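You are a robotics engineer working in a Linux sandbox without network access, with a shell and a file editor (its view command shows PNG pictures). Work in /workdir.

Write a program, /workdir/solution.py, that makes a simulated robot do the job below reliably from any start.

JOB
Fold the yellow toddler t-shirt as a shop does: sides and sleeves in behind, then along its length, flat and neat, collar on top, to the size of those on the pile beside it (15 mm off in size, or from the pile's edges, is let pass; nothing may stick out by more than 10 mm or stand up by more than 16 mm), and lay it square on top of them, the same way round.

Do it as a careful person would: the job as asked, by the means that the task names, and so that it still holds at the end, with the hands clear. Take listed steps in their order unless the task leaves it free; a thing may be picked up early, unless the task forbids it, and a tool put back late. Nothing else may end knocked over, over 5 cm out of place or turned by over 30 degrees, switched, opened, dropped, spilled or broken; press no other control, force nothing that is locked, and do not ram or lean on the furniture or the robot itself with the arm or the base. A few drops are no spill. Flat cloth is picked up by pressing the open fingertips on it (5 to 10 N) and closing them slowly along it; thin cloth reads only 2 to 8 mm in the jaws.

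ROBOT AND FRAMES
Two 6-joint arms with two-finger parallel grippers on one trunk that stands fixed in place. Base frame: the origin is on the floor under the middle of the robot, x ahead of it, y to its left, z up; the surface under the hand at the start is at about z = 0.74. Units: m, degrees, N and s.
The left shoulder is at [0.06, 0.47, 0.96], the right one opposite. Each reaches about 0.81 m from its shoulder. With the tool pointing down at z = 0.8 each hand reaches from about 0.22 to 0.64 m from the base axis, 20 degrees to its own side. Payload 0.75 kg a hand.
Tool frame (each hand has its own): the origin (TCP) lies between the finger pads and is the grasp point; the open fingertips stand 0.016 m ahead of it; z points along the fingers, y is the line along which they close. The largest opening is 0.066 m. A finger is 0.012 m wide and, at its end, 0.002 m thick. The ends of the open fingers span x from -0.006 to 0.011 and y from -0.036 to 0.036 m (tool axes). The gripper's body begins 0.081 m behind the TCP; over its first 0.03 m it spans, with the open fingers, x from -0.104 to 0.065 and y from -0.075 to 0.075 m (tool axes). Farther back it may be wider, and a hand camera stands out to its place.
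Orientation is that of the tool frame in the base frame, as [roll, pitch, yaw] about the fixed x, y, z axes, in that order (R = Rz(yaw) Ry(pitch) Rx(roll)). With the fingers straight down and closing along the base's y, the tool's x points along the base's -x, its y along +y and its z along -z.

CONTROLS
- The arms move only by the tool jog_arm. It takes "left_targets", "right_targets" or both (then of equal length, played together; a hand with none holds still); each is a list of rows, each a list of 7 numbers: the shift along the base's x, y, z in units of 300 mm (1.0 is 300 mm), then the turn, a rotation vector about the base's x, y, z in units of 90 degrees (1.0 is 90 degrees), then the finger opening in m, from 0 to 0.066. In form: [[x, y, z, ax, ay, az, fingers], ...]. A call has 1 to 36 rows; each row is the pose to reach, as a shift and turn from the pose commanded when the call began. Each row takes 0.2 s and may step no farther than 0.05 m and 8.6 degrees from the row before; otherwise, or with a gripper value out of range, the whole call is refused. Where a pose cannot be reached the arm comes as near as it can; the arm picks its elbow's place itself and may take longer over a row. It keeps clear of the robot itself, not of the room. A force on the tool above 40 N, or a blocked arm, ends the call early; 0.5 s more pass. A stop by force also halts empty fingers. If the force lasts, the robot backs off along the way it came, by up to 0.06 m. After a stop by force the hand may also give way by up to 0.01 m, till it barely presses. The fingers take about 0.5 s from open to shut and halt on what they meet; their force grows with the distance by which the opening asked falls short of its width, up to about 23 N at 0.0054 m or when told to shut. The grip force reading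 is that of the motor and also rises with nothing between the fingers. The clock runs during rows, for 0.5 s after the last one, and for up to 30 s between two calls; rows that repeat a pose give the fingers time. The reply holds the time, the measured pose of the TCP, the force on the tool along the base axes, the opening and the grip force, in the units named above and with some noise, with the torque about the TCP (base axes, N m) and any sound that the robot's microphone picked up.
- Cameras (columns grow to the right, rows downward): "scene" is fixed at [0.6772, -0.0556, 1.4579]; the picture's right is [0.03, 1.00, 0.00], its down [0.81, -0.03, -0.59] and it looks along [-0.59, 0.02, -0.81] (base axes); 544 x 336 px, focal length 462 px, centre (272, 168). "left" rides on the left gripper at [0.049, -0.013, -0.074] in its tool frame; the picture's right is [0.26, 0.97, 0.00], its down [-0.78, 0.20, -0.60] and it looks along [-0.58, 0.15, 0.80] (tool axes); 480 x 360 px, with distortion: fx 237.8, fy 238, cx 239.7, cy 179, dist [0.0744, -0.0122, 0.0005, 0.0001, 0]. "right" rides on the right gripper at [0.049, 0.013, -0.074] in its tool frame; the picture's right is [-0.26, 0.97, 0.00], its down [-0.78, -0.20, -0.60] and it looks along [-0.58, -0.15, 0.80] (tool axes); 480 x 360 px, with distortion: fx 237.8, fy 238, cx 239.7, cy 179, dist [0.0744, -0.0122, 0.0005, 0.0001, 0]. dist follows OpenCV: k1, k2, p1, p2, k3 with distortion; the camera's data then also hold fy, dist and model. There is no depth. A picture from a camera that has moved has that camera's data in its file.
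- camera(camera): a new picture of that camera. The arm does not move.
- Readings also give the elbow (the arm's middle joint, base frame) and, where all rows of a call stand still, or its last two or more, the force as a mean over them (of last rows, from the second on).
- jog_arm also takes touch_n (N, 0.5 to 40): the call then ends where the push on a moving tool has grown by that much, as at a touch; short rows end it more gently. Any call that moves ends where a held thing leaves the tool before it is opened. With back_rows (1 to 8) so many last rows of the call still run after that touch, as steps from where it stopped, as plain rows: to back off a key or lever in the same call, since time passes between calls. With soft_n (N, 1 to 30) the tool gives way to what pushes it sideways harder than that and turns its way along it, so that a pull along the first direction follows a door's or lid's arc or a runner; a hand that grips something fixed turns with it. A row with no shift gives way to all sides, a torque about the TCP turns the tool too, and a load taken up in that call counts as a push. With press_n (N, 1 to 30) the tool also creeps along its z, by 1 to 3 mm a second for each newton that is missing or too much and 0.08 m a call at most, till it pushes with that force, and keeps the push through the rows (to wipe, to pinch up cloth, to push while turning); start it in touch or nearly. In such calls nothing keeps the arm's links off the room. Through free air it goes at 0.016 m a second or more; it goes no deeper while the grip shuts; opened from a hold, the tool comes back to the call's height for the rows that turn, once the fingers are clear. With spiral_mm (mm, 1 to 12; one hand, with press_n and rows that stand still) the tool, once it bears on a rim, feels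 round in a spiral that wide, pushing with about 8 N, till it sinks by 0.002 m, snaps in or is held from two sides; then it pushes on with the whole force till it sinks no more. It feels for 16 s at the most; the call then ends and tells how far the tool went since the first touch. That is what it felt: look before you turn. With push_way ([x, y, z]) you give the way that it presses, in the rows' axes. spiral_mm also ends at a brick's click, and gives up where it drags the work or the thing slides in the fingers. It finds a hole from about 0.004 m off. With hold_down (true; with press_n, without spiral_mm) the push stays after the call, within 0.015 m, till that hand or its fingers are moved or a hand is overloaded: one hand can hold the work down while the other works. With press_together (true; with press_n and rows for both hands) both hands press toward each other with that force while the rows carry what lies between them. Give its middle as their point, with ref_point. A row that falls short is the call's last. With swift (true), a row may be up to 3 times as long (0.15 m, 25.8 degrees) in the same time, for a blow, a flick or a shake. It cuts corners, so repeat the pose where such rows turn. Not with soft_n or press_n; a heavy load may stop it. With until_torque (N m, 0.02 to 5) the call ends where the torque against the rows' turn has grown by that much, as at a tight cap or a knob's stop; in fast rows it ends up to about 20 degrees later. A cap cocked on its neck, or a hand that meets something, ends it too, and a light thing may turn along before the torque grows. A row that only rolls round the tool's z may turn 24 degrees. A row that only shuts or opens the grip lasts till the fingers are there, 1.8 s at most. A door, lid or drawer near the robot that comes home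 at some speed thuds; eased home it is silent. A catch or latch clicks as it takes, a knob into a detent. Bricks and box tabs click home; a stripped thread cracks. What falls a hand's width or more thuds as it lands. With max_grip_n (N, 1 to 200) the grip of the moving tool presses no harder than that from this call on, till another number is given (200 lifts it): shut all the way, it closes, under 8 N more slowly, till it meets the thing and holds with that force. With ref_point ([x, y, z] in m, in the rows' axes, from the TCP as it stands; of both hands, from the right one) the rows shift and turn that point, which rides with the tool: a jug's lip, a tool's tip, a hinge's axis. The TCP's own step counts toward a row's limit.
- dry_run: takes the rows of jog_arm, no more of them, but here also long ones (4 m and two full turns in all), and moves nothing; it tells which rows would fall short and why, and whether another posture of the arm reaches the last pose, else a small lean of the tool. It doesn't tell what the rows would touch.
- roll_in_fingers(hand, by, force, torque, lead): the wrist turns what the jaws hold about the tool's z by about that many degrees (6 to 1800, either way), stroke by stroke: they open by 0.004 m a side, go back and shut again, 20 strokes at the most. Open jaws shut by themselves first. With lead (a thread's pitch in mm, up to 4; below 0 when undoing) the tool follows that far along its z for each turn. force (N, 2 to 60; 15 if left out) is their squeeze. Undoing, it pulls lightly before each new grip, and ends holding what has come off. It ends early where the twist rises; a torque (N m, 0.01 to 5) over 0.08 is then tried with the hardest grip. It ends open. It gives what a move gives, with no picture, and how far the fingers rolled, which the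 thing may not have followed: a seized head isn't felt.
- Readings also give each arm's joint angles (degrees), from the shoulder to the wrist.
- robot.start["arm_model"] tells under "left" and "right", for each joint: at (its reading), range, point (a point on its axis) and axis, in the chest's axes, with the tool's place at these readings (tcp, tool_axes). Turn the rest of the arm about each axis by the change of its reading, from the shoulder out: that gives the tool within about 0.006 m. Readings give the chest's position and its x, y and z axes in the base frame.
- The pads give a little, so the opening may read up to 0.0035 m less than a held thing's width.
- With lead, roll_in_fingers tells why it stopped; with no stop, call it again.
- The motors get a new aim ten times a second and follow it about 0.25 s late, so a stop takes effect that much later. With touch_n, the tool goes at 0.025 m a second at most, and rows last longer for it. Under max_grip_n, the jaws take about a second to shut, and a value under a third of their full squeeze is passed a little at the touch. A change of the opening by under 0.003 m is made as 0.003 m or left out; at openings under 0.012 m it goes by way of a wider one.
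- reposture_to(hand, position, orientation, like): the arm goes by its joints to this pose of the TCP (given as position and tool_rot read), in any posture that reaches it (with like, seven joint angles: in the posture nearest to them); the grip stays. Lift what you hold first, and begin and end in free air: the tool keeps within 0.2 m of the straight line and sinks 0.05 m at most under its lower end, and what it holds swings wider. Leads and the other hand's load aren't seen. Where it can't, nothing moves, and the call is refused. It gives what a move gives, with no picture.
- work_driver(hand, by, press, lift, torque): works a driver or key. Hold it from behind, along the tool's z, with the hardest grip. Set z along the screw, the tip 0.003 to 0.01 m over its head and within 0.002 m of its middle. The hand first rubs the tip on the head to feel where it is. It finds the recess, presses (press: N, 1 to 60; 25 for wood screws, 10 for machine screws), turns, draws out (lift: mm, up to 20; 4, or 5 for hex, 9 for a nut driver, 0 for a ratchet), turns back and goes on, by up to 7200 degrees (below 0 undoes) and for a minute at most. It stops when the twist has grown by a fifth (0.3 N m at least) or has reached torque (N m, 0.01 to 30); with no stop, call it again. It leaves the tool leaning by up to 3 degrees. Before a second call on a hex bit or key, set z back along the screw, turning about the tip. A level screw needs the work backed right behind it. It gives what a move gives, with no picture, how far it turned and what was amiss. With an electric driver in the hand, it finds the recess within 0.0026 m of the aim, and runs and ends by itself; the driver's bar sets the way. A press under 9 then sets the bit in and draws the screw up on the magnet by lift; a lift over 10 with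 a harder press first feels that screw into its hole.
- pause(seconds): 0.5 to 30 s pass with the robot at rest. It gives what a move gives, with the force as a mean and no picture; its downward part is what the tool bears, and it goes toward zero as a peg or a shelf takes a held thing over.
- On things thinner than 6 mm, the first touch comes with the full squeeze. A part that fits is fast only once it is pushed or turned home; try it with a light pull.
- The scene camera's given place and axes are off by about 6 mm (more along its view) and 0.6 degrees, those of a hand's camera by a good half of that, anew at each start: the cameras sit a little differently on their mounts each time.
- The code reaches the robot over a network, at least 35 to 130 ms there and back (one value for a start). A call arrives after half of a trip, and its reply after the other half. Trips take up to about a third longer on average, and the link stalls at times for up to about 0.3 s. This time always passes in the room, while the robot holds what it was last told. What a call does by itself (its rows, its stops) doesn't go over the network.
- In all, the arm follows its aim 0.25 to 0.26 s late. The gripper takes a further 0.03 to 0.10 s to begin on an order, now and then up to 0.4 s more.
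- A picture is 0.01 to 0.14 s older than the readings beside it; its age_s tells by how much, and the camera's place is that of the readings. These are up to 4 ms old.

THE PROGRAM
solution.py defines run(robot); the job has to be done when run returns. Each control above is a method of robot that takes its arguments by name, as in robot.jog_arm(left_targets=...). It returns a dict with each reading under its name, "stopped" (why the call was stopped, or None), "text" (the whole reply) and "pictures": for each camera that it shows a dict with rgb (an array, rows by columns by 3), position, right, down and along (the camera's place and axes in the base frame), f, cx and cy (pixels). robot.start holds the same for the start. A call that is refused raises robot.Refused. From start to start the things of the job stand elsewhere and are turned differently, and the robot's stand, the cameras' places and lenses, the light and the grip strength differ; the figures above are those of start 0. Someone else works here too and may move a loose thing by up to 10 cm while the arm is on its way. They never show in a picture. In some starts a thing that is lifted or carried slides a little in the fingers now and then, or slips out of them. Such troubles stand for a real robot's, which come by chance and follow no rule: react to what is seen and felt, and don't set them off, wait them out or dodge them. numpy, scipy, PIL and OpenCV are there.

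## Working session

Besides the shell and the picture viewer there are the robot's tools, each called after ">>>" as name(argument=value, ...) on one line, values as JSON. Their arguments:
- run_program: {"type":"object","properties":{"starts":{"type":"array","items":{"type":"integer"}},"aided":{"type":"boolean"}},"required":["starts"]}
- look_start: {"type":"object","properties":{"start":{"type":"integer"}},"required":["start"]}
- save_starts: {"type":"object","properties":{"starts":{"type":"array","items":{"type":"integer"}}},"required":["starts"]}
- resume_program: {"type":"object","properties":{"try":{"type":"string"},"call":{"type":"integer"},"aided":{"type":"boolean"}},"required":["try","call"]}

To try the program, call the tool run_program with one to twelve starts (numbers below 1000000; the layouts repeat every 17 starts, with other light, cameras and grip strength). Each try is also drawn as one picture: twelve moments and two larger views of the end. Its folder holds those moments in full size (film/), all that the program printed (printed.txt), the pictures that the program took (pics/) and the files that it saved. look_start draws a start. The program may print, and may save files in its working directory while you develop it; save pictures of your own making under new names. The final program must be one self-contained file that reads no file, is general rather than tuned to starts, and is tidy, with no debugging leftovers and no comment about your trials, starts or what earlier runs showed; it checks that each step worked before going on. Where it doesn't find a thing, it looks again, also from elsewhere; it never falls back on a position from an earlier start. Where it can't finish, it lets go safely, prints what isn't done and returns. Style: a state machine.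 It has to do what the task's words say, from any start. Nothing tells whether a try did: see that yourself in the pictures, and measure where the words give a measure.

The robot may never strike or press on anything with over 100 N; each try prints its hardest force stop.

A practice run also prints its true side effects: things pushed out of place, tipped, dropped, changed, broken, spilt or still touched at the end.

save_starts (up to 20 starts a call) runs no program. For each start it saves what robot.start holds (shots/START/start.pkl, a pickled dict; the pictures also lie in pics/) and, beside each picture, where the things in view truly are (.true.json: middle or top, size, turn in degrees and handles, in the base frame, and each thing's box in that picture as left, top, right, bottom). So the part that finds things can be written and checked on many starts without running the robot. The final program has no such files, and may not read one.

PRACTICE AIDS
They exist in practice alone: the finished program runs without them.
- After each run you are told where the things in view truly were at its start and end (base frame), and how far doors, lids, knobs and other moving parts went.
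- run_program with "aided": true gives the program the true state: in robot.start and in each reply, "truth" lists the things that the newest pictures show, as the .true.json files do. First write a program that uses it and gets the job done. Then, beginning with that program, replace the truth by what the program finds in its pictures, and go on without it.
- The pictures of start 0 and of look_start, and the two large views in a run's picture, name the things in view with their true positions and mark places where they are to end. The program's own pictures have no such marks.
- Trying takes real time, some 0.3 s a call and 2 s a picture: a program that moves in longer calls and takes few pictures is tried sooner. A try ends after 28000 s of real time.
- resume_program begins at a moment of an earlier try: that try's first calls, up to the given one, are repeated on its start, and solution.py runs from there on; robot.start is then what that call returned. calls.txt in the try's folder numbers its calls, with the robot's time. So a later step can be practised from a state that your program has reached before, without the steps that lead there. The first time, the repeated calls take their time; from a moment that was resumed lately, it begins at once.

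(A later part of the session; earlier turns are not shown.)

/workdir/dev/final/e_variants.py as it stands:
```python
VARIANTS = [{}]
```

```bash
cd /workdir/dev/final; wc -l *.py; cat build.sh; cat a_motion.py
```

```text
  291 a_motion.py
  369 b_vision.py
  624 c_job.py
   53 d_dev.py
    1 e_variants.py
 1338 total
#!/bin/bash
# build.sh dev|final
cd /workdir/dev/final
if [ "$1" = final ]; then cat a_motion.py b_vision.py c_job.py | grep -v '# DEV$' > /workdir/solution.py
else cat a_motion.py b_vision.py c_job.py d_dev.py e_variants.py > /workdir/solution.py; fi
python3 -m py_compile /workdir/solution.py && wc -l /workdir/solution.py
"""Fold a flat t-shirt as a shop does and lay it on the pile beside it.

The shirt lies face down. It is drawn to where both arms reach it, its sides and sleeves are folded in and
its hem is laid over the collar. The pack is then slid next to the pile, turned over onto it, which brings
the collar on top, and patted flat. Units are metres and, unless a name says otherwise, degrees.
"""
import copy
import math
from collections import Counter, namedtuple

import cv2
import numpy as np
import scipy.ndimage as ndi
from scipy.spatial.transform import Rotation

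UP = np.array([0.0, 0.0, 1.0])
TABLE = 0.74
OPEN = 0.066
TIP = 0.016            # from the TCP to the fingertips
WRIST = 0.200 + TIP    # from the wrist to the fingertips
REACH = 0.591          # from the shoulder to the wrist

# Where the fingertips are, how the tool is turned, its opening and its downward push in N.
Pose = namedtuple("Pose", "tip rot grip push", defaults=(OPEN, 0.0))


# ---------------------------------------------------------------- geometry

def unit(vector):
    return np.asarray(vector, float) / np.linalg.norm(vector)


def rotation(vector):
    return cv2.Rodrigues(np.asarray(vector, float))[0]


def rotation_vector(matrix):
    return Rotation.from_matrix(matrix).as_rotvec()


def about(axis, degrees):
    return rotation(np.multiply(axis, math.radians(degrees)))


def plane(radians):
    return rotation(UP * radians)[:2, :2]


def attitude(yaw, lean=0.0):
    """The tool pointing down with its camera looking along yaw, leant ahead by the given angle."""
    return about(UP, yaw) @ about([0, 1, 0], -lean) @ np.diag([-1.0, 1.0, -1.0])


def tilt(rot, toward, degrees):
    """Swing the fingers toward a level direction."""
    return about(np.cross(toward, UP), degrees) @ rot


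def blend(a, b, share):
    tip, grip, push = (x + (y - x) * share for x, y in ((a.tip, b.tip), (a.grip, b.grip), (a.push, b.push)))
    return Pose(tip, rotation(rotation_vector(b.rot @ a.rot.T) * share) @ a.rot, grip, push)


class Frame:
    """Level axes: u runs along the yaw, v to its left (side 1) or right (side -1), z upward."""

    def __init__(self, origin, yaw, side=1, z=TABLE):
        self.o, self.yaw, self.side = np.array([origin[0], origin[1], z]), yaw, side
        self.axes = about(UP, yaw) * [1, side, 1]
        self.U, self.V = self.axes[:, 0], self.axes[:, 1]
        self.pose = [origin[0], origin[1], math.radians(yaw)]

    @classmethod
    def fitted(cls, fit, side=1, z=TABLE):
        return cls(fit[:2], math.degrees(math.remainder(fit[2], math.tau)), side, z)

    def at(self, u, v, z=0.0):
        return self.o + self.axes @ [u, v, z]

    def local(self, points):
        return (points[..., :2] - self.o[:2]) @ self.axes[:2, :2]

    def place(self, polygon):
        return polygon @ plane(self.pose[2]).T + self.o[:2]

    def moved(self, u, v, turn=0.0):
        return Frame(self.at(u, v), self.yaw + self.side * turn, self.side, self.o[2])

    def facing(self, side):
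        return Frame(self.o, self.yaw, side, self.o[2])


# ---------------------------------------------------------------- arms

class Arm:
    """Kinematics of one arm, with its calibration and what its soft joints lose on the way to a pose."""
    JOINTS = [0, 1, 3, 4, 5, 6]
    SAG = np.radians([0, 0.14, 0.14, 0.6, 0.6, 0])               # per N m of weight
    FRICTION = np.radians([0.24, 0.63, 0.46, 0.12, 0.06, 0.31])
    GIVE = 1 / np.array([200, 250, 200, 65, 65, 16])             # rad per N m

    def __init__(self, name, start):
        self.name, self.side = name, 1 if name == "left" else -1
        model, chest = start["arm_model"][name], np.array(start["chest position"])
        self.q0 = np.radians(model["at"])[self.JOINTS]
        self.limits = np.radians(model["range"])[self.JOINTS]
        self.points = np.array(model["point"])[self.JOINTS] + chest
        self.axes = np.array([unit(axis) for axis in np.array(model["axis"])[self.JOINTS]])
        self.tcp0 = np.array(model["tcp"]) + chest
        self.rot0 = Rotation.from_matrix(np.array(model["tool_axes"]).T).as_matrix()
        self.shoulder = self.points[1]
        self.offsets, self.mount = np.zeros(6), np.zeros(6)
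        self.take(start)
        self.resync(OPEN)
        place, axes = camera_pose(start["pictures"][name])
        self.camera = (self.read_rot.T @ (place - self.read_tcp), self.read_rot.T @ axes)

    def take(self, reply):
        self.q = np.radians(reply[self.name + "_joint angles"])[self.JOINTS]
        self.read_tcp = np.array(reply[self.name + "_position"], float)
        self.read_rot = Rotation.from_euler("xyz", reply[self.name + "_tool_rot"], degrees=True).as_matrix()
        self.opening, self.force = reply[self.name + "_opening"], np.array(reply[self.name + "_ft_force"])

    def resync(self, grip):
        """Go on from where the arm stands."""
        self.stick, self.bias, self.q_goal = np.zeros(6), np.zeros(6), self.q.copy()
        self.sent = self.command(Pose(*self.where(), grip))

    def forward(self, q):
        """The TCP, the tool's rotation, the Jacobian and the torques of the arm's weight."""
        rot, shift, points, axes = np.eye(3), np.zeros(3), [], []
        for point, axis, angle in zip(self.points, self.axes, q - self.q0):
            points.append(rot @ point + shift)
            axes.append(rot @ axis)
            turn = rotation(axis * angle)
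            rot, shift = rot @ turn, shift + rot @ (point - turn @ point)
        points, axes, tcp, rot = np.array(points), np.array(axes), rot @ self.tcp0 + shift, rot @ self.rot0
        torques = np.zeros(6)
        for middle, weight, n in (((points[1] + points[2]) / 2, 7.8, 2), ((points[2] + points[4]) / 2, 8.8, 4),
                                  (points[4] + 0.09 * rot[:, 2], 7.8, 6)):
            lever = middle - points[:n]
            torques[:n] += weight * (lever[:, 0] * axes[:n, 1] - lever[:, 1] * axes[:n, 0])
        return tcp, rot, np.vstack([np.cross(axes, tcp - points).T, axes.T]), torques

    def inverse(self, tcp, rot, q):
        """Joint angles near q for a pose of the TCP, and by how much they miss it."""
        weights = np.array([1, 1, 1, 0.2, 0.2, 0.2])
        for _ in range(40):
            at, turned, jacobian, _ = self.forward(q)
            miss = weights * np.r_[tcp - at, cv2.Rodrigues(rot @ turned.T)[0].ravel()]
            if np.linalg.norm(miss) < 1e-4:
                break
            jacobian = jacobian * weights[:, None]
            step = jacobian.T @ np.linalg.solve(jacobian @ jacobian.T + 2e-5 * np.eye(6), miss)
            q = np.clip(q + step * 0.3 / max(0.3, np.abs(step).max()), *self.limits.T)
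        return q, np.linalg.norm(miss)

    def where(self):
        """The calibrated place of the fingertips and rotation of the tool."""
        (tcp0, rot0), (tcp1, rot1) = self.forward(self.q)[:2], self.forward(self.q + self.offsets)[:2]
        rot = rot1 @ rot0.T @ self.read_rot
        return self.read_tcp + tcp1 - tcp0 + TIP * rot[:, 2], rot

    def error(self):
        tip, rot = self.where()
        return np.r_[self.goal.tip - tip, rotation_vector(self.goal.rot @ rot.T)]

    def learn(self, share):
        """Take a share of the present error out of the commands to come."""
        error = self.error()
        self.bias += share * np.r_[error[:3] - np.cross(error[3:], TIP * self.goal.rot[:, 2]), error[3:]]

    def command(self, pose):
        """What to ask of the TCP so that the arm comes to rest at the pose."""
        last = self.q_goal + self.offsets
        q, self.miss = self.inverse(pose.tip - TIP * pose.rot[:, 2], pose.rot, last)
        if self.miss > 0.002: LOG(f"   IK miss {self.name} {self.miss:.4f} {np.degrees(q).round(0)}")  # DEV
        if self.miss > 0.002 and np.abs(q - last).max() > 0.6:
            q = last
        jacobian, torques = self.forward(q)[2:]
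        q = q - self.offsets
        self.stick = np.clip(self.stick + 2 * (q - self.q_goal), -self.FRICTION, self.FRICTION)
        self.q_goal, self.goal = q, pose
        tcp, rot = self.forward(q - self.SAG * torques + self.stick - self.GIVE * jacobian[2] * pose.push)[:2]
        return tcp + self.bias[:3], rotation(self.bias[3:]) @ rot

    def rows(self, path, longest=1.0):
        """The rows of one call along a path, no step longer than that many times the robot's limit."""
        (tcp0, rot0), rows = self.sent, []
        for pose in path:
            tcp, rot = self.command(pose)
            shift, turn = tcp - self.sent[0], rotation_vector(rot @ self.sent[1].T)
            share = 1 / max(1, np.linalg.norm(shift) / 0.049 / longest, np.linalg.norm(turn) / 0.148 / longest)
            tcp, rot = self.sent = self.sent[0] + share * shift, rotation(share * turn) @ self.sent[1]
            row = np.r_[(tcp - tcp0) / 0.3, rotation_vector(rot @ rot0.T) / (math.pi / 2), np.clip(pose.grip, 0, OPEN)]
            rows.append(row.tolist())
        return rows

    def within_reach(self, tip, rot, axis=None):
        """Lean the tool outward (about an axis, if given) till the wrist is in reach."""
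        out = np.cross(tip - self.shoulder, UP)
        axis = unit(out) if axis is None else axis * np.sign(axis @ out)
        for lean in np.arange(0, 60, 0.5):
            leant = about(axis, lean) @ rot
            if np.linalg.norm(tip - WRIST * leant[:, 2] - self.shoulder) <= REACH:
                break
        return leant

    def shifted(self, shift, **changes):
        return self.goal._replace(tip=self.goal.tip + shift, **changes)


class Rig:
    """Both arms and the cameras."""

    def __init__(self, robot):
        self.robot = robot
        self.arms = [Arm(name, robot.start) for name in ("left", "right")]
        self.scene = View(robot.start["pictures"]["scene"])

    def other(self, arm):
        return self.arms[arm is self.arms[0]]

    def play(self, paths, learn=0.0):
        """Run a path of poses for each given arm. False if the robot stopped or fell short."""
        count = max(len(path) for path in paths.values())
        size = math.ceil(count / math.ceil(count / 36))
        for k in range(0, count, size):
            reply = self.robot.jog_arm(**{arm.name + "_targets": arm.rows(path[k:k + size]) for arm, path in paths.items()})
            for arm in self.arms:
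                arm.take(reply)
            dev_jog(self, paths, reply)  # DEV
            if reply["stopped"] or "out of reach" in reply["text"]:
                for arm in paths:
                    arm.resync(arm.goal.grip)
                return False
        for arm in paths:
            arm.learn(learn)
        return True

    def go(self, *stages, step=0.045, turn=8.0, rows=1, hold=0, learn=0.0):
        """Move the arms together in straight lines through stages, each a pose for every arm that moves."""
        paths = {arm: [arm.goal] for arm in stages[0]}
        for stage in stages:
            starts, count = {arm: path[-1] for arm, path in paths.items()}, rows
            for arm, goal in stage.items():
                angle = np.degrees(np.linalg.norm(rotation_vector(goal.rot @ starts[arm].rot.T)))
                count = max(count, math.ceil(np.linalg.norm(goal.tip - starts[arm].tip) / step), math.ceil(angle / turn))
            for arm, goal in stage.items():
                paths[arm] += [blend(starts[arm], goal, (k + 1) / count) for k in range(count)]
        paths = {arm: [pose._replace(rot=arm.within_reach(pose.tip, pose.rot)) for pose in path[1:] + path[-1:] * hold]
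                 for arm, path in paths.items()}
        return self.play(paths, learn)

    def hover(self, *stages):
        """Come to rest right at the last stage, ready for close work."""
        return self.go(*stages, hold=1, learn=1) or self.go(stages[-1], hold=1, learn=1)

    def steer(self, arm):
        """Make up for what friction has held the hand back in a level move."""
        bias = arm.bias.copy()
        for _ in range(2):
            error = arm.error() * [1, 1, 0, 0, 0, 1]
            if np.linalg.norm(error[:2]) < 0.0025 and abs(error[5]) < math.radians(1.2):
                break
            arm.bias += error
            self.go({arm: arm.goal}, rows=2)
        arm.bias = bias

    def can_reach(self, arm, poses):
        ghost = copy.copy(arm)
        for pose in poses:
            ghost.command(pose)
            if ghost.miss > 0.002 or ghost.q_goal[4] < math.radians(12):
                return False
        reply = self.robot.dry_run(**{arm.name + "_targets": copy.copy(arm).rows(poses, longest=math.inf)})
        dev_dry(reply)  # DEV
        return "every row is in reach" in reply["text"]

    def see(self, arm=None):
        """A picture from an arm's camera, or from the scene camera."""
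        name = arm.name if arm else "scene"
        reply = self.robot.camera(camera=name)
        dev_pic(arm, name, reply)  # DEV
        return View(reply["pictures"][name], arm, np.zeros(6) if arm else self.scene.nudge)

    def look(self, poses):
        self.go(poses)
        return [self.see(arm) for arm in poses]
```

```bash
cd /workdir/dev/final; cat b_vision.py
```

```text
# ---------------------------------------------------------------- pictures

def camera_pose(picture):
    axes = np.array([picture["right"], picture["down"], picture["along"]]).T
    return np.array(picture["position"], float), Rotation.from_matrix(axes).as_matrix()


def patches(mask, least):
    """The mask without its specks."""
    labels, count = ndi.label(ndi.binary_opening(mask))
    keep = np.bincount(labels.ravel(), minlength=count + 1) >= least
    keep[0] = False
    return keep[labels]


def blur(image, sigma):
    return cv2.GaussianBlur(image.astype(np.float32), (0, 0), sigma)


def level_grid(xs, ys, z):
    return np.stack(np.broadcast_arrays(xs[:, None], ys[None], z), -1)


class View:
    """One picture, its colour masks and the pose of its camera."""

    def __init__(self, picture, arm=None, nudge=np.zeros(6)):
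        self.arm, self.nudge, self.given = arm, nudge, camera_pose(picture)
        self.K = np.array([[picture["f"], 0, picture["cx"]], [0, picture.get("fy", picture["f"]), picture["cy"]], [0, 0, 1.0]])
        self.dist = np.array(picture.get("dist", np.zeros(5)), float)
        if arm:
            self.q, self.opening = arm.q.copy(), arm.opening
            tcp, tool, jacobian, _ = arm.forward(arm.q)
            self.chain = np.zeros((6, 12))    # how the camera moves with the arm's calibration
            self.chain[:3, :6] = jacobian[:3] + np.cross(jacobian[3:].T, self.given[0] - tcp).T
            self.chain[3:, :6] = jacobian[3:]
            self.chain[:3, 6:9] = self.chain[3:, 9:] = tool
        self.place()

        rgb = blur(picture["rgb"], 0.7)
        top, low = rgb.max(2), rgb.min(2)
        pale = (low > 0.62 * top) & (top > 0.6 * np.percentile(top, 97))
        white = np.median(rgb[pale], 0) if pale.sum() > 500 else np.full(3, np.percentile(top, 97) * 0.9)
        self.rgb = rgb = rgb / white
        r, g, b = rgb.transpose(2, 0, 1)
        self.yellow = patches((g - b > 0.22 * r) & (g > 0.60 * r) & (g < r) & (r > 0.45), 200)
        self.blue = patches((b > 1.3 * r) & (b > 1.05 * g) & (b > 0.2), 200)
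        self.dark = (rgb.max(2) < 0.55) & ~self.blue & ~self.yellow
        self.table = (rgb.min(2) > 0.5) & (rgb.min(2) > 0.75 * rgb.max(2))
        black = ndi.binary_opening(self.dark & (g < 0.36) & (g < 1.12 * r + 0.02), iterations=3)
        self.hand = ndi.binary_dilation(patches(black, 3000), iterations=2)

    def place(self):
        """Update the camera's pose from the arm's calibration."""
        c, rot = self.given
        if self.arm:
            tcp0, rot0 = self.arm.forward(self.q)[:2]
            tcp1, rot1 = self.arm.forward(self.q + self.arm.offsets)[:2]
            c = tcp1 + rot1 @ (rot0.T @ (c - tcp0) + self.arm.mount[:3])
            rot = rot1 @ rotation(self.arm.mount[3:]) @ rot0.T @ rot
        self.c, self.rot = c + self.nudge[:3], rotation(self.nudge[3:]) @ rot

    def rays(self, pixels):
        if not len(pixels):
            return np.zeros((0, 3))
        flat = cv2.undistortPointsIter(pixels.reshape(-1, 1, 2).astype(float), self.K, self.dist, None, None, (3, 20, 1e-8))
        return np.c_[flat.reshape(-1, 2), np.ones(len(pixels))]

    def hit(self, rays, z):
        rays = rays @ self.rot.T
        return self.c + rays * ((z - self.c[2]) / np.minimum(rays[:, 2], -1e-3))[:, None]

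    def project(self, points):
        """Pixels of points given in the camera's axes."""
        flat = points[..., :2] / np.maximum(points[..., 2:], 1e-3)
        r2 = np.minimum((flat * flat).sum(-1, keepdims=True), 4)
        return flat * (1 + self.dist[0] * r2 + self.dist[1] * r2 * r2) * self.K[[0, 1], [0, 1]] + self.K[:2, 2]

    def sample(self, image, grid):
        """What an image of this view holds at a grid of points in the room."""
        pixels = self.project((grid - self.c) @ self.rot).astype(np.float32)
        return cv2.remap(image.astype(np.float32), pixels[..., 0], pixels[..., 1], cv2.INTER_LINEAR)

    def border(self, mask, tone, ground):
        """Rays through the border of a mask where the ground lies beyond it, and rays a pixel farther along it."""
        contours = cv2.findContours(mask.astype(np.uint8), cv2.RETR_EXTERNAL, cv2.CHAIN_APPROX_NONE)[0]
        if not contours:
            return np.zeros((2, 0, 3))
        at = np.concatenate([contour[::2, 0] for contour in contours])
        gy, gx = np.gradient(blur(mask, 2))
        out = -np.c_[gx[at[:, 1], at[:, 0]], gy[at[:, 1], at[:, 0]]]
        out /= np.linalg.norm(out, axis=1)[:, None] + 1e-9
        line = (at[:, None] + np.arange(-4, 5.1, 0.5)[None, :, None] * out[:, None]).astype(np.float32)
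        profile = cv2.remap(tone, line[..., 0], line[..., 1], cv2.INTER_LINEAR)
        inner, outer = profile[:, :3].mean(1)[:, None], profile[:, -3:].mean(1)[:, None]
        shift = 0.5 * np.clip((profile - outer) / np.maximum(inner - outer, 1e-3), 0, 1).sum(1) - 4.25
        good = cv2.remap(ground.astype(np.uint8), line[:, -4:, 0], line[:, -4:, 1], cv2.INTER_NEAREST).all(1)
        good &= (line.min(1) > 1).all(1) & (line.max(1) < np.array(mask.shape[::-1]) - 2).all(1)
        edge, along = (at + shift[:, None] * out)[good], out[good, ::-1] * [-1, 1]
        return np.array([self.rays(edge), self.rays(edge + along)])

    def yellow_border(self, on_pile=False):
        ground = ~(self.hand | self.yellow) if on_pile else self.table
        return self.border(self.yellow, self.rgb[..., 1] - self.rgb[..., 2], ground)

    def blue_border(self):
        r, g, b = self.rgb.transpose(2, 0, 1)
        return self.border(self.blue, b - (r + g) / 2, ~(self.hand | self.yellow | self.blue) & (r < 1.4 * b))

    def edges(self, border, z, radius):
        """Rows of x, y and the outward normal along a border that is rounded about the height z."""
        points, ahead = self.hit(border[0], z), self.hit(border[1], z)
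        normal = (ahead - points)[:, 1::-1] * [-1, 1]
        normal /= np.linalg.norm(normal, axis=1)[:, None] + 1e-12
        slant = ((points - self.c)[:, :2] * normal).sum(1) / (self.c[2] - z)
        rows = np.c_[points[:, :2] - normal * radius * (np.hypot(1, slant) - 1)[:, None], normal]
        return rows[np.linalg.norm(points - self.c, axis=1) < 3 * (self.c[2] - z)]

    def fingertips(self):
        """Pairs of a fingertip's corner and the ray on which it shows, both in the tool frame."""
        found, (c, rot) = [], self.arm.camera
        for side in (-1, 1):
            corner = np.array([0.0076, side * (self.opening / 2 + 0.0011), 0.0181])
            at, behind = self.project((np.array([corner, corner + [0, side * 0.002, -0.004]]) - c) @ rot)
            origin = at.astype(int) - [38, 48]
            patch = self.rgb[origin[1]:origin[1] + 76, origin[0]:origin[0] + 76].max(2)
            dark = patch < 0.55 * np.percentile(patch, 70)
            blobs, count = ndi.label(ndi.binary_opening(dark))
            if count == 1 and 0.02 < dark.mean() < 0.45:
                pixels = np.argwhere(dark & ndi.binary_dilation(blobs > 0, iterations=3))[:, ::-1]
                ahead = pixels @ unit(at - behind)
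                end = origin + pixels[ahead > ahead.max() - 1.5].mean(0)
                found.append((corner, unit(rot @ self.rays(end[None])[0])))
        return found

    def seams(self, grid):
        """How much darker than its surroundings the yellow cloth is at these points, and where it is seen."""
        cloth = cv2.erode(self.yellow.astype(np.float32), np.ones((3, 3)))
        red = self.rgb[..., 0] * cloth
        around = blur(red, 4) / (blur(cloth, 4) + 1e-6)
        return self.sample(np.clip(cloth - red / (around + 1e-6), -0.06, 0.06), grid), self.sample(cloth, grid)


def yellow_edges(views, cloth):
    return np.concatenate([view.edges(view.yellow_border(), TABLE + cloth.height, cloth.radius) for view in views])


def blue_edges(views, top):
    return np.concatenate([view.edges(view.blue_border(), top - 0.009, 0.008) for view in views])


def near(edges, point, radius):
    return edges[np.linalg.norm(edges[:, :2] - point[:2], axis=1) < radius]


def largest_patch(views, colour, z):
    """Middle and area of the largest patch of a colour, seen as lying at the height z."""
    grid = level_grid(np.arange(0.0, 1.0, 0.005), np.arange(-0.9, 0.9, 0.005), z)
    votes = sum(view.sample(np.where(getattr(view, colour), 1.0, np.where(view.dark, 0.0, -0.9)), grid)
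                * (np.linalg.norm(grid - view.c, axis=-1) < 2.5 * (view.c[2] - z)) for view in views)
    labels, count = ndi.label(votes > 0)
    if not count:
        return np.zeros(2), 0.0
    patch = labels == 1 + np.bincount(labels.ravel())[1:].argmax()
    return grid[patch].mean(0)[:2], patch.sum() * 0.005 ** 2


def relief(views, frame):
    """Heights over a frame, from where the views' textures agree. Returns u, v and the height as grids."""
    steps = np.arange(-0.12, 0.12, 0.004 / 3)
    grid = level_grid(steps, steps, 0.0)
    ground, textures = grid @ frame.axes.T + frame.o, []
    for view in views:
        tone = np.log(view.rgb.mean(2) + 0.04)
        detail = blur(tone, 0.6) - blur(tone, 3)
        textures.append((view, detail / np.sqrt(blur(detail ** 2, 3) + 1e-5), ~ndi.binary_dilation(view.hand, iterations=4)))
    heights, scores = np.arange(-0.009, 0.066, 0.0015), []
    for z in heights:
        free = np.array([view.sample(mask, ground + z * UP) > 0.99 for view, _, mask in textures])
        tones = np.array([view.sample(detail, ground + z * UP) for view, detail, _ in textures]) * free
        pairs = free.sum(0) * (free.sum(0) - 1)
        scores.append(blur(tones.sum(0) ** 2 - (tones ** 2).sum(0), 4) / (blur(pairs, 4) + 1))
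    scores = ndi.gaussian_filter1d(np.array(scores), 1, axis=0)
    return grid[..., 0], grid[..., 1], np.where(scores.max(0) > 0.15, heights[scores.argmax(0)], np.nan)


def find_collar(views, frame, z):
    """Where the neck's seams show near the frame's far end: how clearly, the collar's u and v, and its turn."""
    cell, half = 0.001, 75
    us, vs = np.arange(-0.06, 0.2, cell), np.arange(-0.14, 0.14, cell)
    seen = [view.seams(level_grid(us, vs, z) @ frame.axes.T + frame.o) for view in views]
    front, back = np.linspace(-0.055, 0.055, 50), np.linspace(-0.036, 0.036, 20)
    seams = [np.c_[-0.059 + 11.5 * front ** 2 + 500 * front ** 4, front], np.c_[-0.016 + 2.5 * back ** 2, back]]
    found = []
    for turn in range(-15, 16, 3):
        stamp = np.zeros((2 * half + 1,) * 2, np.float32)
        lines = [np.round((seam @ plane(math.radians(turn)).T / cell + half)[:, ::-1] * 8).astype(np.int32) for seam in seams]
        cv2.polylines(stamp, lines, False, 1, 1, shift=3)
        stamp = blur(stamp / stamp.sum(), 1.5)
        dark, cover = (sum(cv2.matchTemplate(pair[k], stamp, cv2.TM_CCORR) for pair in seen) for k in (0, 1))
        _, score, _, (j, i) = cv2.minMaxLoc(dark / np.maximum(cover, 1.0))
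        found.append((score, us[i + half], vs[j + half], turn))
    return max(found)


# ---------------------------------------------------------------- outlines

# Half outline of a flat toddler t-shirt: along it from the hem, and across from its middle.
PATTERN = np.array([[0, 0], [0, 150.3], [233, 150.4], [217, 188], [298.5, 239.4], [311, 225.7], [350, 155.4], [389.4, 61.8],
                    [400.5, 50.3], [389.3, 27.7], [385.7, 0]]) / 1000
LENGTH, NECK, HEM_CORNER, CUFF = PATTERN[8, 0], PATTERN[10, 0], PATTERN[1, 1], PATTERN[4, 1]
# Half outlines, in shares of length and width, of a folded shirt: on the pile, and face down as it is made.
FOLDED = np.array([[-0.5, 0], [-0.487, 0.29], [-0.455, 0.445], [-0.395, 0.48], [0.335, 0.5], [0.4, 0.43], [0.447, 0.315],
                   [0.5, 0.265], [0.47, 0.15], [0.46, 0]])
PACKED = np.array([[-0.5, 0], [-0.5, 0.44], [-0.46, 0.5], [0.41, 0.5], [0.43, 0.45], [0.45, 0.33], [0.5, 0.28],
                   [0.455, 0.15], [0.44, 0]])
FOLDED_SIZE = (0.195, 0.176)    # roughly; the pile is measured


def joined(left, right):
    return np.vstack([left, right[-2:0:-1] * [1, -1]])


def half_outline(hem=None, top=None):
    """One side of the shirt: flat, or folded in along a line at these distances from the middle."""
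    if hem is None:
        return PATTERN
    shoulder = np.interp(top, PATTERN[7:5:-1, 1], PATTERN[7:5:-1, 0])
    return np.vstack([[[0, 0], [0, hem], [shoulder, top]], PATTERN[7:]])


def strip_outline(left_hem, left_top, right_hem, right_top, short):
    """The shirt with both sides in, less a length at its lower end."""
    polygon = joined(half_outline(left_hem, left_top), half_outline(right_hem, right_top))
    polygon[polygon[:, 0] == 0, 0] = short
    return polygon


def pack_outline(length, width):
    return joined(PACKED, PACKED) * [length, width]


def pile_outline(length, width):
    return joined(FOLDED, FOLDED) * [length, width]


def off_outline(points, polygon):
    """Signed distance of points from a polygon (outside > 0) and the outward normals there."""
    sides = np.roll(polygon, -1, 0) - polygon
    gaps = points[:, None] - polygon
    gaps = gaps - np.clip((gaps * sides).sum(-1) / (sides * sides).sum(-1), 0, 1)[..., None] * sides
    lengths = np.linalg.norm(gaps, axis=-1)
    point, side = np.arange(len(points)), lengths.argmin(1)
    normal = (sides[:, ::-1] * [-1, 1] / np.linalg.norm(sides, axis=1)[:, None])[side]
    return lengths[point, side] * np.sign((gaps[point, side] * normal).sum(1)), normal


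def match(edges, polygon, pose):
    """How far each edge point lies outside the polygon at that pose, and whether it faces the same way."""
    turn = plane(pose[2])
    miss, normal = off_outline((edges[:, :2] - pose[:2]) @ turn, polygon)
    return miss, (normal * (edges[:, 2:] @ turn)).sum(1) > 0.7


def fit_outline(edges, shape, guess, slack, search=0.0):
    """Fit x, y, yaw (radians) and the sizes of shape(*sizes) to edge points, after a search of shifts
    up to the given one. Returns them with the edge points that agree."""
    guess, slack = np.array(guess, float), np.array(slack, float)
    fit = guess.copy()
    if len(edges) < 10:
        return fit, edges[:0]
    if search:
        few = edges[::1 + len(edges) // 80]
        steps = np.arange(-round(search / 0.008), round(search / 0.008) + 1) * 0.008
        shifts = np.stack(np.meshgrid(steps, steps, [0], [0]), -1).reshape(-1, 4)
        miss, same = match((few - shifts[:, None]).reshape(-1, 4), shape(*fit[3:]), fit)
        score = (same * np.exp(-(miss / 0.007) ** 2)).reshape(len(shifts), -1).mean(1)
        fit[:2] += shifts[np.argmax(score - 0.05 * (shifts ** 2).sum(1) / search ** 2), :2]
    for width in (0.015, 0.012, 0.008, 0.006, 0.004, 0.004, 0.003):
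        miss, same = match(edges, shape(*fit[3:]), fit)
        changes = [match(edges, shape(*other[3:]), other)[0] - miss for other in fit + 1e-5 * np.eye(len(fit))]
        slopes = np.clip(np.array(changes).T / 1e-5, -2, 2)
        weight = same * (1 + (miss / width) ** 2) ** -2 / (0.004 ** 2 + width ** 2)
        fit -= np.linalg.solve(slopes.T @ (slopes * weight[:, None]) + np.diag(slack ** -2),
                               slopes.T @ (miss * weight) + (fit - guess) / slack ** 2)
    miss, same = match(edges, shape(*fit[3:]), fit)
    return fit, edges[same & (abs(miss) < 0.004)]


def fit_pile(edges, middle):
    """Fit a folded shirt that may be turned any way."""
    edges = near(edges, middle, 0.18)
    yaw = np.angle(((edges[:, 2] + 1j * edges[:, 3]) ** 4).sum()) / 4
    fits = [fit_outline(edges, pile_outline, [*middle, yaw + k * math.pi / 2, *FOLDED_SIZE], [0.05, 0.05, 0.2, 0.01, 0.01])
            for k in (0, 1, -1, 2)]
    scores = [np.exp(-(match(good, pile_outline(*fit[3:]), fit)[0] / 0.002) ** 2).sum() for fit, good in fits]
    LOG(f"    turns {np.round(scores)}")  # DEV
    return fits[np.argmax(scores)]


def rough_pose(views, polygon, yaws):
    """The pose (x, y, yaw in radians) at which a shirt's outline best covers the yellow, and how well it does."""
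    cell, half, middle = 0.01, 32, np.array([LENGTH / 2, 0])
    xs, ys = np.arange(-0.1, 1.1, cell), np.arange(-0.8, 0.8, cell)
    votes = sum(view.sample(np.where(view.yellow, 1.0, np.where(view.dark, 0.0, -1.0)), level_grid(xs, ys, TABLE)) for view in views)
    votes, found = np.clip(votes, -1.5, 1.5).astype(np.float32), []
    for yaw in np.radians(yaws):
        stamp, shape = np.zeros((2 * half + 1,) * 2, np.float32), (polygon - middle) @ plane(yaw).T
        cv2.fillPoly(stamp, [np.round((shape[:, ::-1] / cell + half) * 8).astype(np.int32)], 1, shift=3)
        _, score, _, (j, i) = cv2.minMaxLoc(cv2.matchTemplate(votes, stamp / stamp.sum(), cv2.TM_CCORR))
        found.append((score, [*([xs[i + half], ys[j + half]] - plane(yaw) @ middle), yaw]))
    score, pose = max(found)
    return pose, score


ARM_SPREAD = np.r_[np.radians([1.0, 0.6, 0.6, 3.0, 1.5, 2.0]), [0.003] * 3, np.radians([0.3] * 3)]
HAND_SPREAD = np.r_[[0.001] * 3, np.radians([0.15] * 3)]
SCENE_SPREAD = np.r_[[0.008] * 3, np.radians([0.7] * 3)]


def calibrate(sightings, arms):
    """Fit the flat shirt's pose in each sighting (views and a rough pose) together with the errors of the arms'
    joints and of the cameras. Returns the last pose and the share of its border points that agree."""
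    polygon, poses = joined(PATTERN, PATTERN), np.array([pose for _, pose in sightings], float)
    views = [(k, view, view.yellow_border()[0, ::2]) for k, (group, _) in enumerate(sightings) for view in group]
    tips = [(view.arm, *tip) for _, view, _ in views if view.arm and view.opening > 0.02 for tip in view.fingertips()]
    first_arm, first_view = poses.size, poses.size + 12 * len(arms)
    spread = np.concatenate([np.ones(first_arm)] + [ARM_SPREAD] * len(arms)
                            + [HAND_SPREAD if view.arm else SCENE_SPREAD for _, view, _ in views])
    for width in (0.03, 0.03, 0.02, 0.015, 0.01, 0.007, 0.005, 0.003, 0.002, 0.002, 0.002, 0.002):
        now = np.concatenate([np.zeros(first_arm)] + [np.r_[arm.offsets, arm.mount] for arm in arms]
                             + [view.nudge for _, view, _ in views])
        normal_matrix, pull, last_misses = np.diag(spread ** -2), -now / spread ** 2, []
        for n, (k, view, rays) in enumerate(views):
            view.place()
            points, turn = view.hit(rays, TABLE + 0.003), plane(poses[k, 2])
            lever, sight = points[:, :2] - poses[k, :2], points - view.c
            miss, out = off_outline(lever @ turn, polygon)
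            out = out @ turn.T
            shift = np.c_[out, -(out * sight[:, :2]).sum(1) / sight[:, 2]]
            twist = np.c_[shift, np.cross(sight, shift)]
            slopes = np.zeros((len(points), len(spread)))
            slopes[:, 3 * k:3 * k + 3] = np.c_[-out, out[:, 0] * lever[:, 1] - out[:, 1] * lever[:, 0]]
            slopes[:, first_view + 6 * n:][:, :6] = twist
            if view.arm:
                slopes[:, first_arm + 12 * arms.index(view.arm):][:, :12] = twist @ view.chain
            noise = 0.0015 + np.linalg.norm(sight, axis=1) * np.linalg.norm(shift, axis=1) / view.K[0, 0]
            weight = (noise ** 2 + width ** 2) ** -1 * (1 + (miss / (1.5 * width)) ** 2) ** -2
            normal_matrix += slopes.T @ (slopes * weight[:, None])
            pull -= slopes.T @ (miss * weight)
            if k == len(poses) - 1:
                last_misses += abs(miss[abs(miss) < 0.1]).tolist()
        for arm, corner, ray in tips:
            ray, sight = rotation(arm.mount[3:]) @ ray, corner - arm.camera[0] - arm.mount[:3]
            across = np.eye(3) - np.outer(ray, ray)
            miss, slopes = across @ sight, np.c_[across, np.cross(np.eye(3), sight).T]
            weight = 0.001 ** -2 * (1 + miss @ miss / (0.7 * width) ** 2) ** -2
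            k = first_arm + 12 * arms.index(arm) + 6
            normal_matrix[k:k + 6, k:k + 6] += weight * slopes.T @ slopes
            pull[k:k + 6] += weight * slopes.T @ miss
        step = np.linalg.solve(normal_matrix, pull)
        poses += step[:first_arm].reshape(-1, 3)
        for arm, change in zip(arms, step[first_arm:first_view].reshape(-1, 12)):
            arm.offsets, arm.mount = arm.offsets + change[:6], arm.mount + change[6:]
        for (_, view, _), change in zip(views, step[first_view:].reshape(-1, 6)):
            view.nudge = view.nudge + change
    return poses[-1], sum(miss < 0.004 for miss in last_misses) / max(len(last_misses), 1)
```

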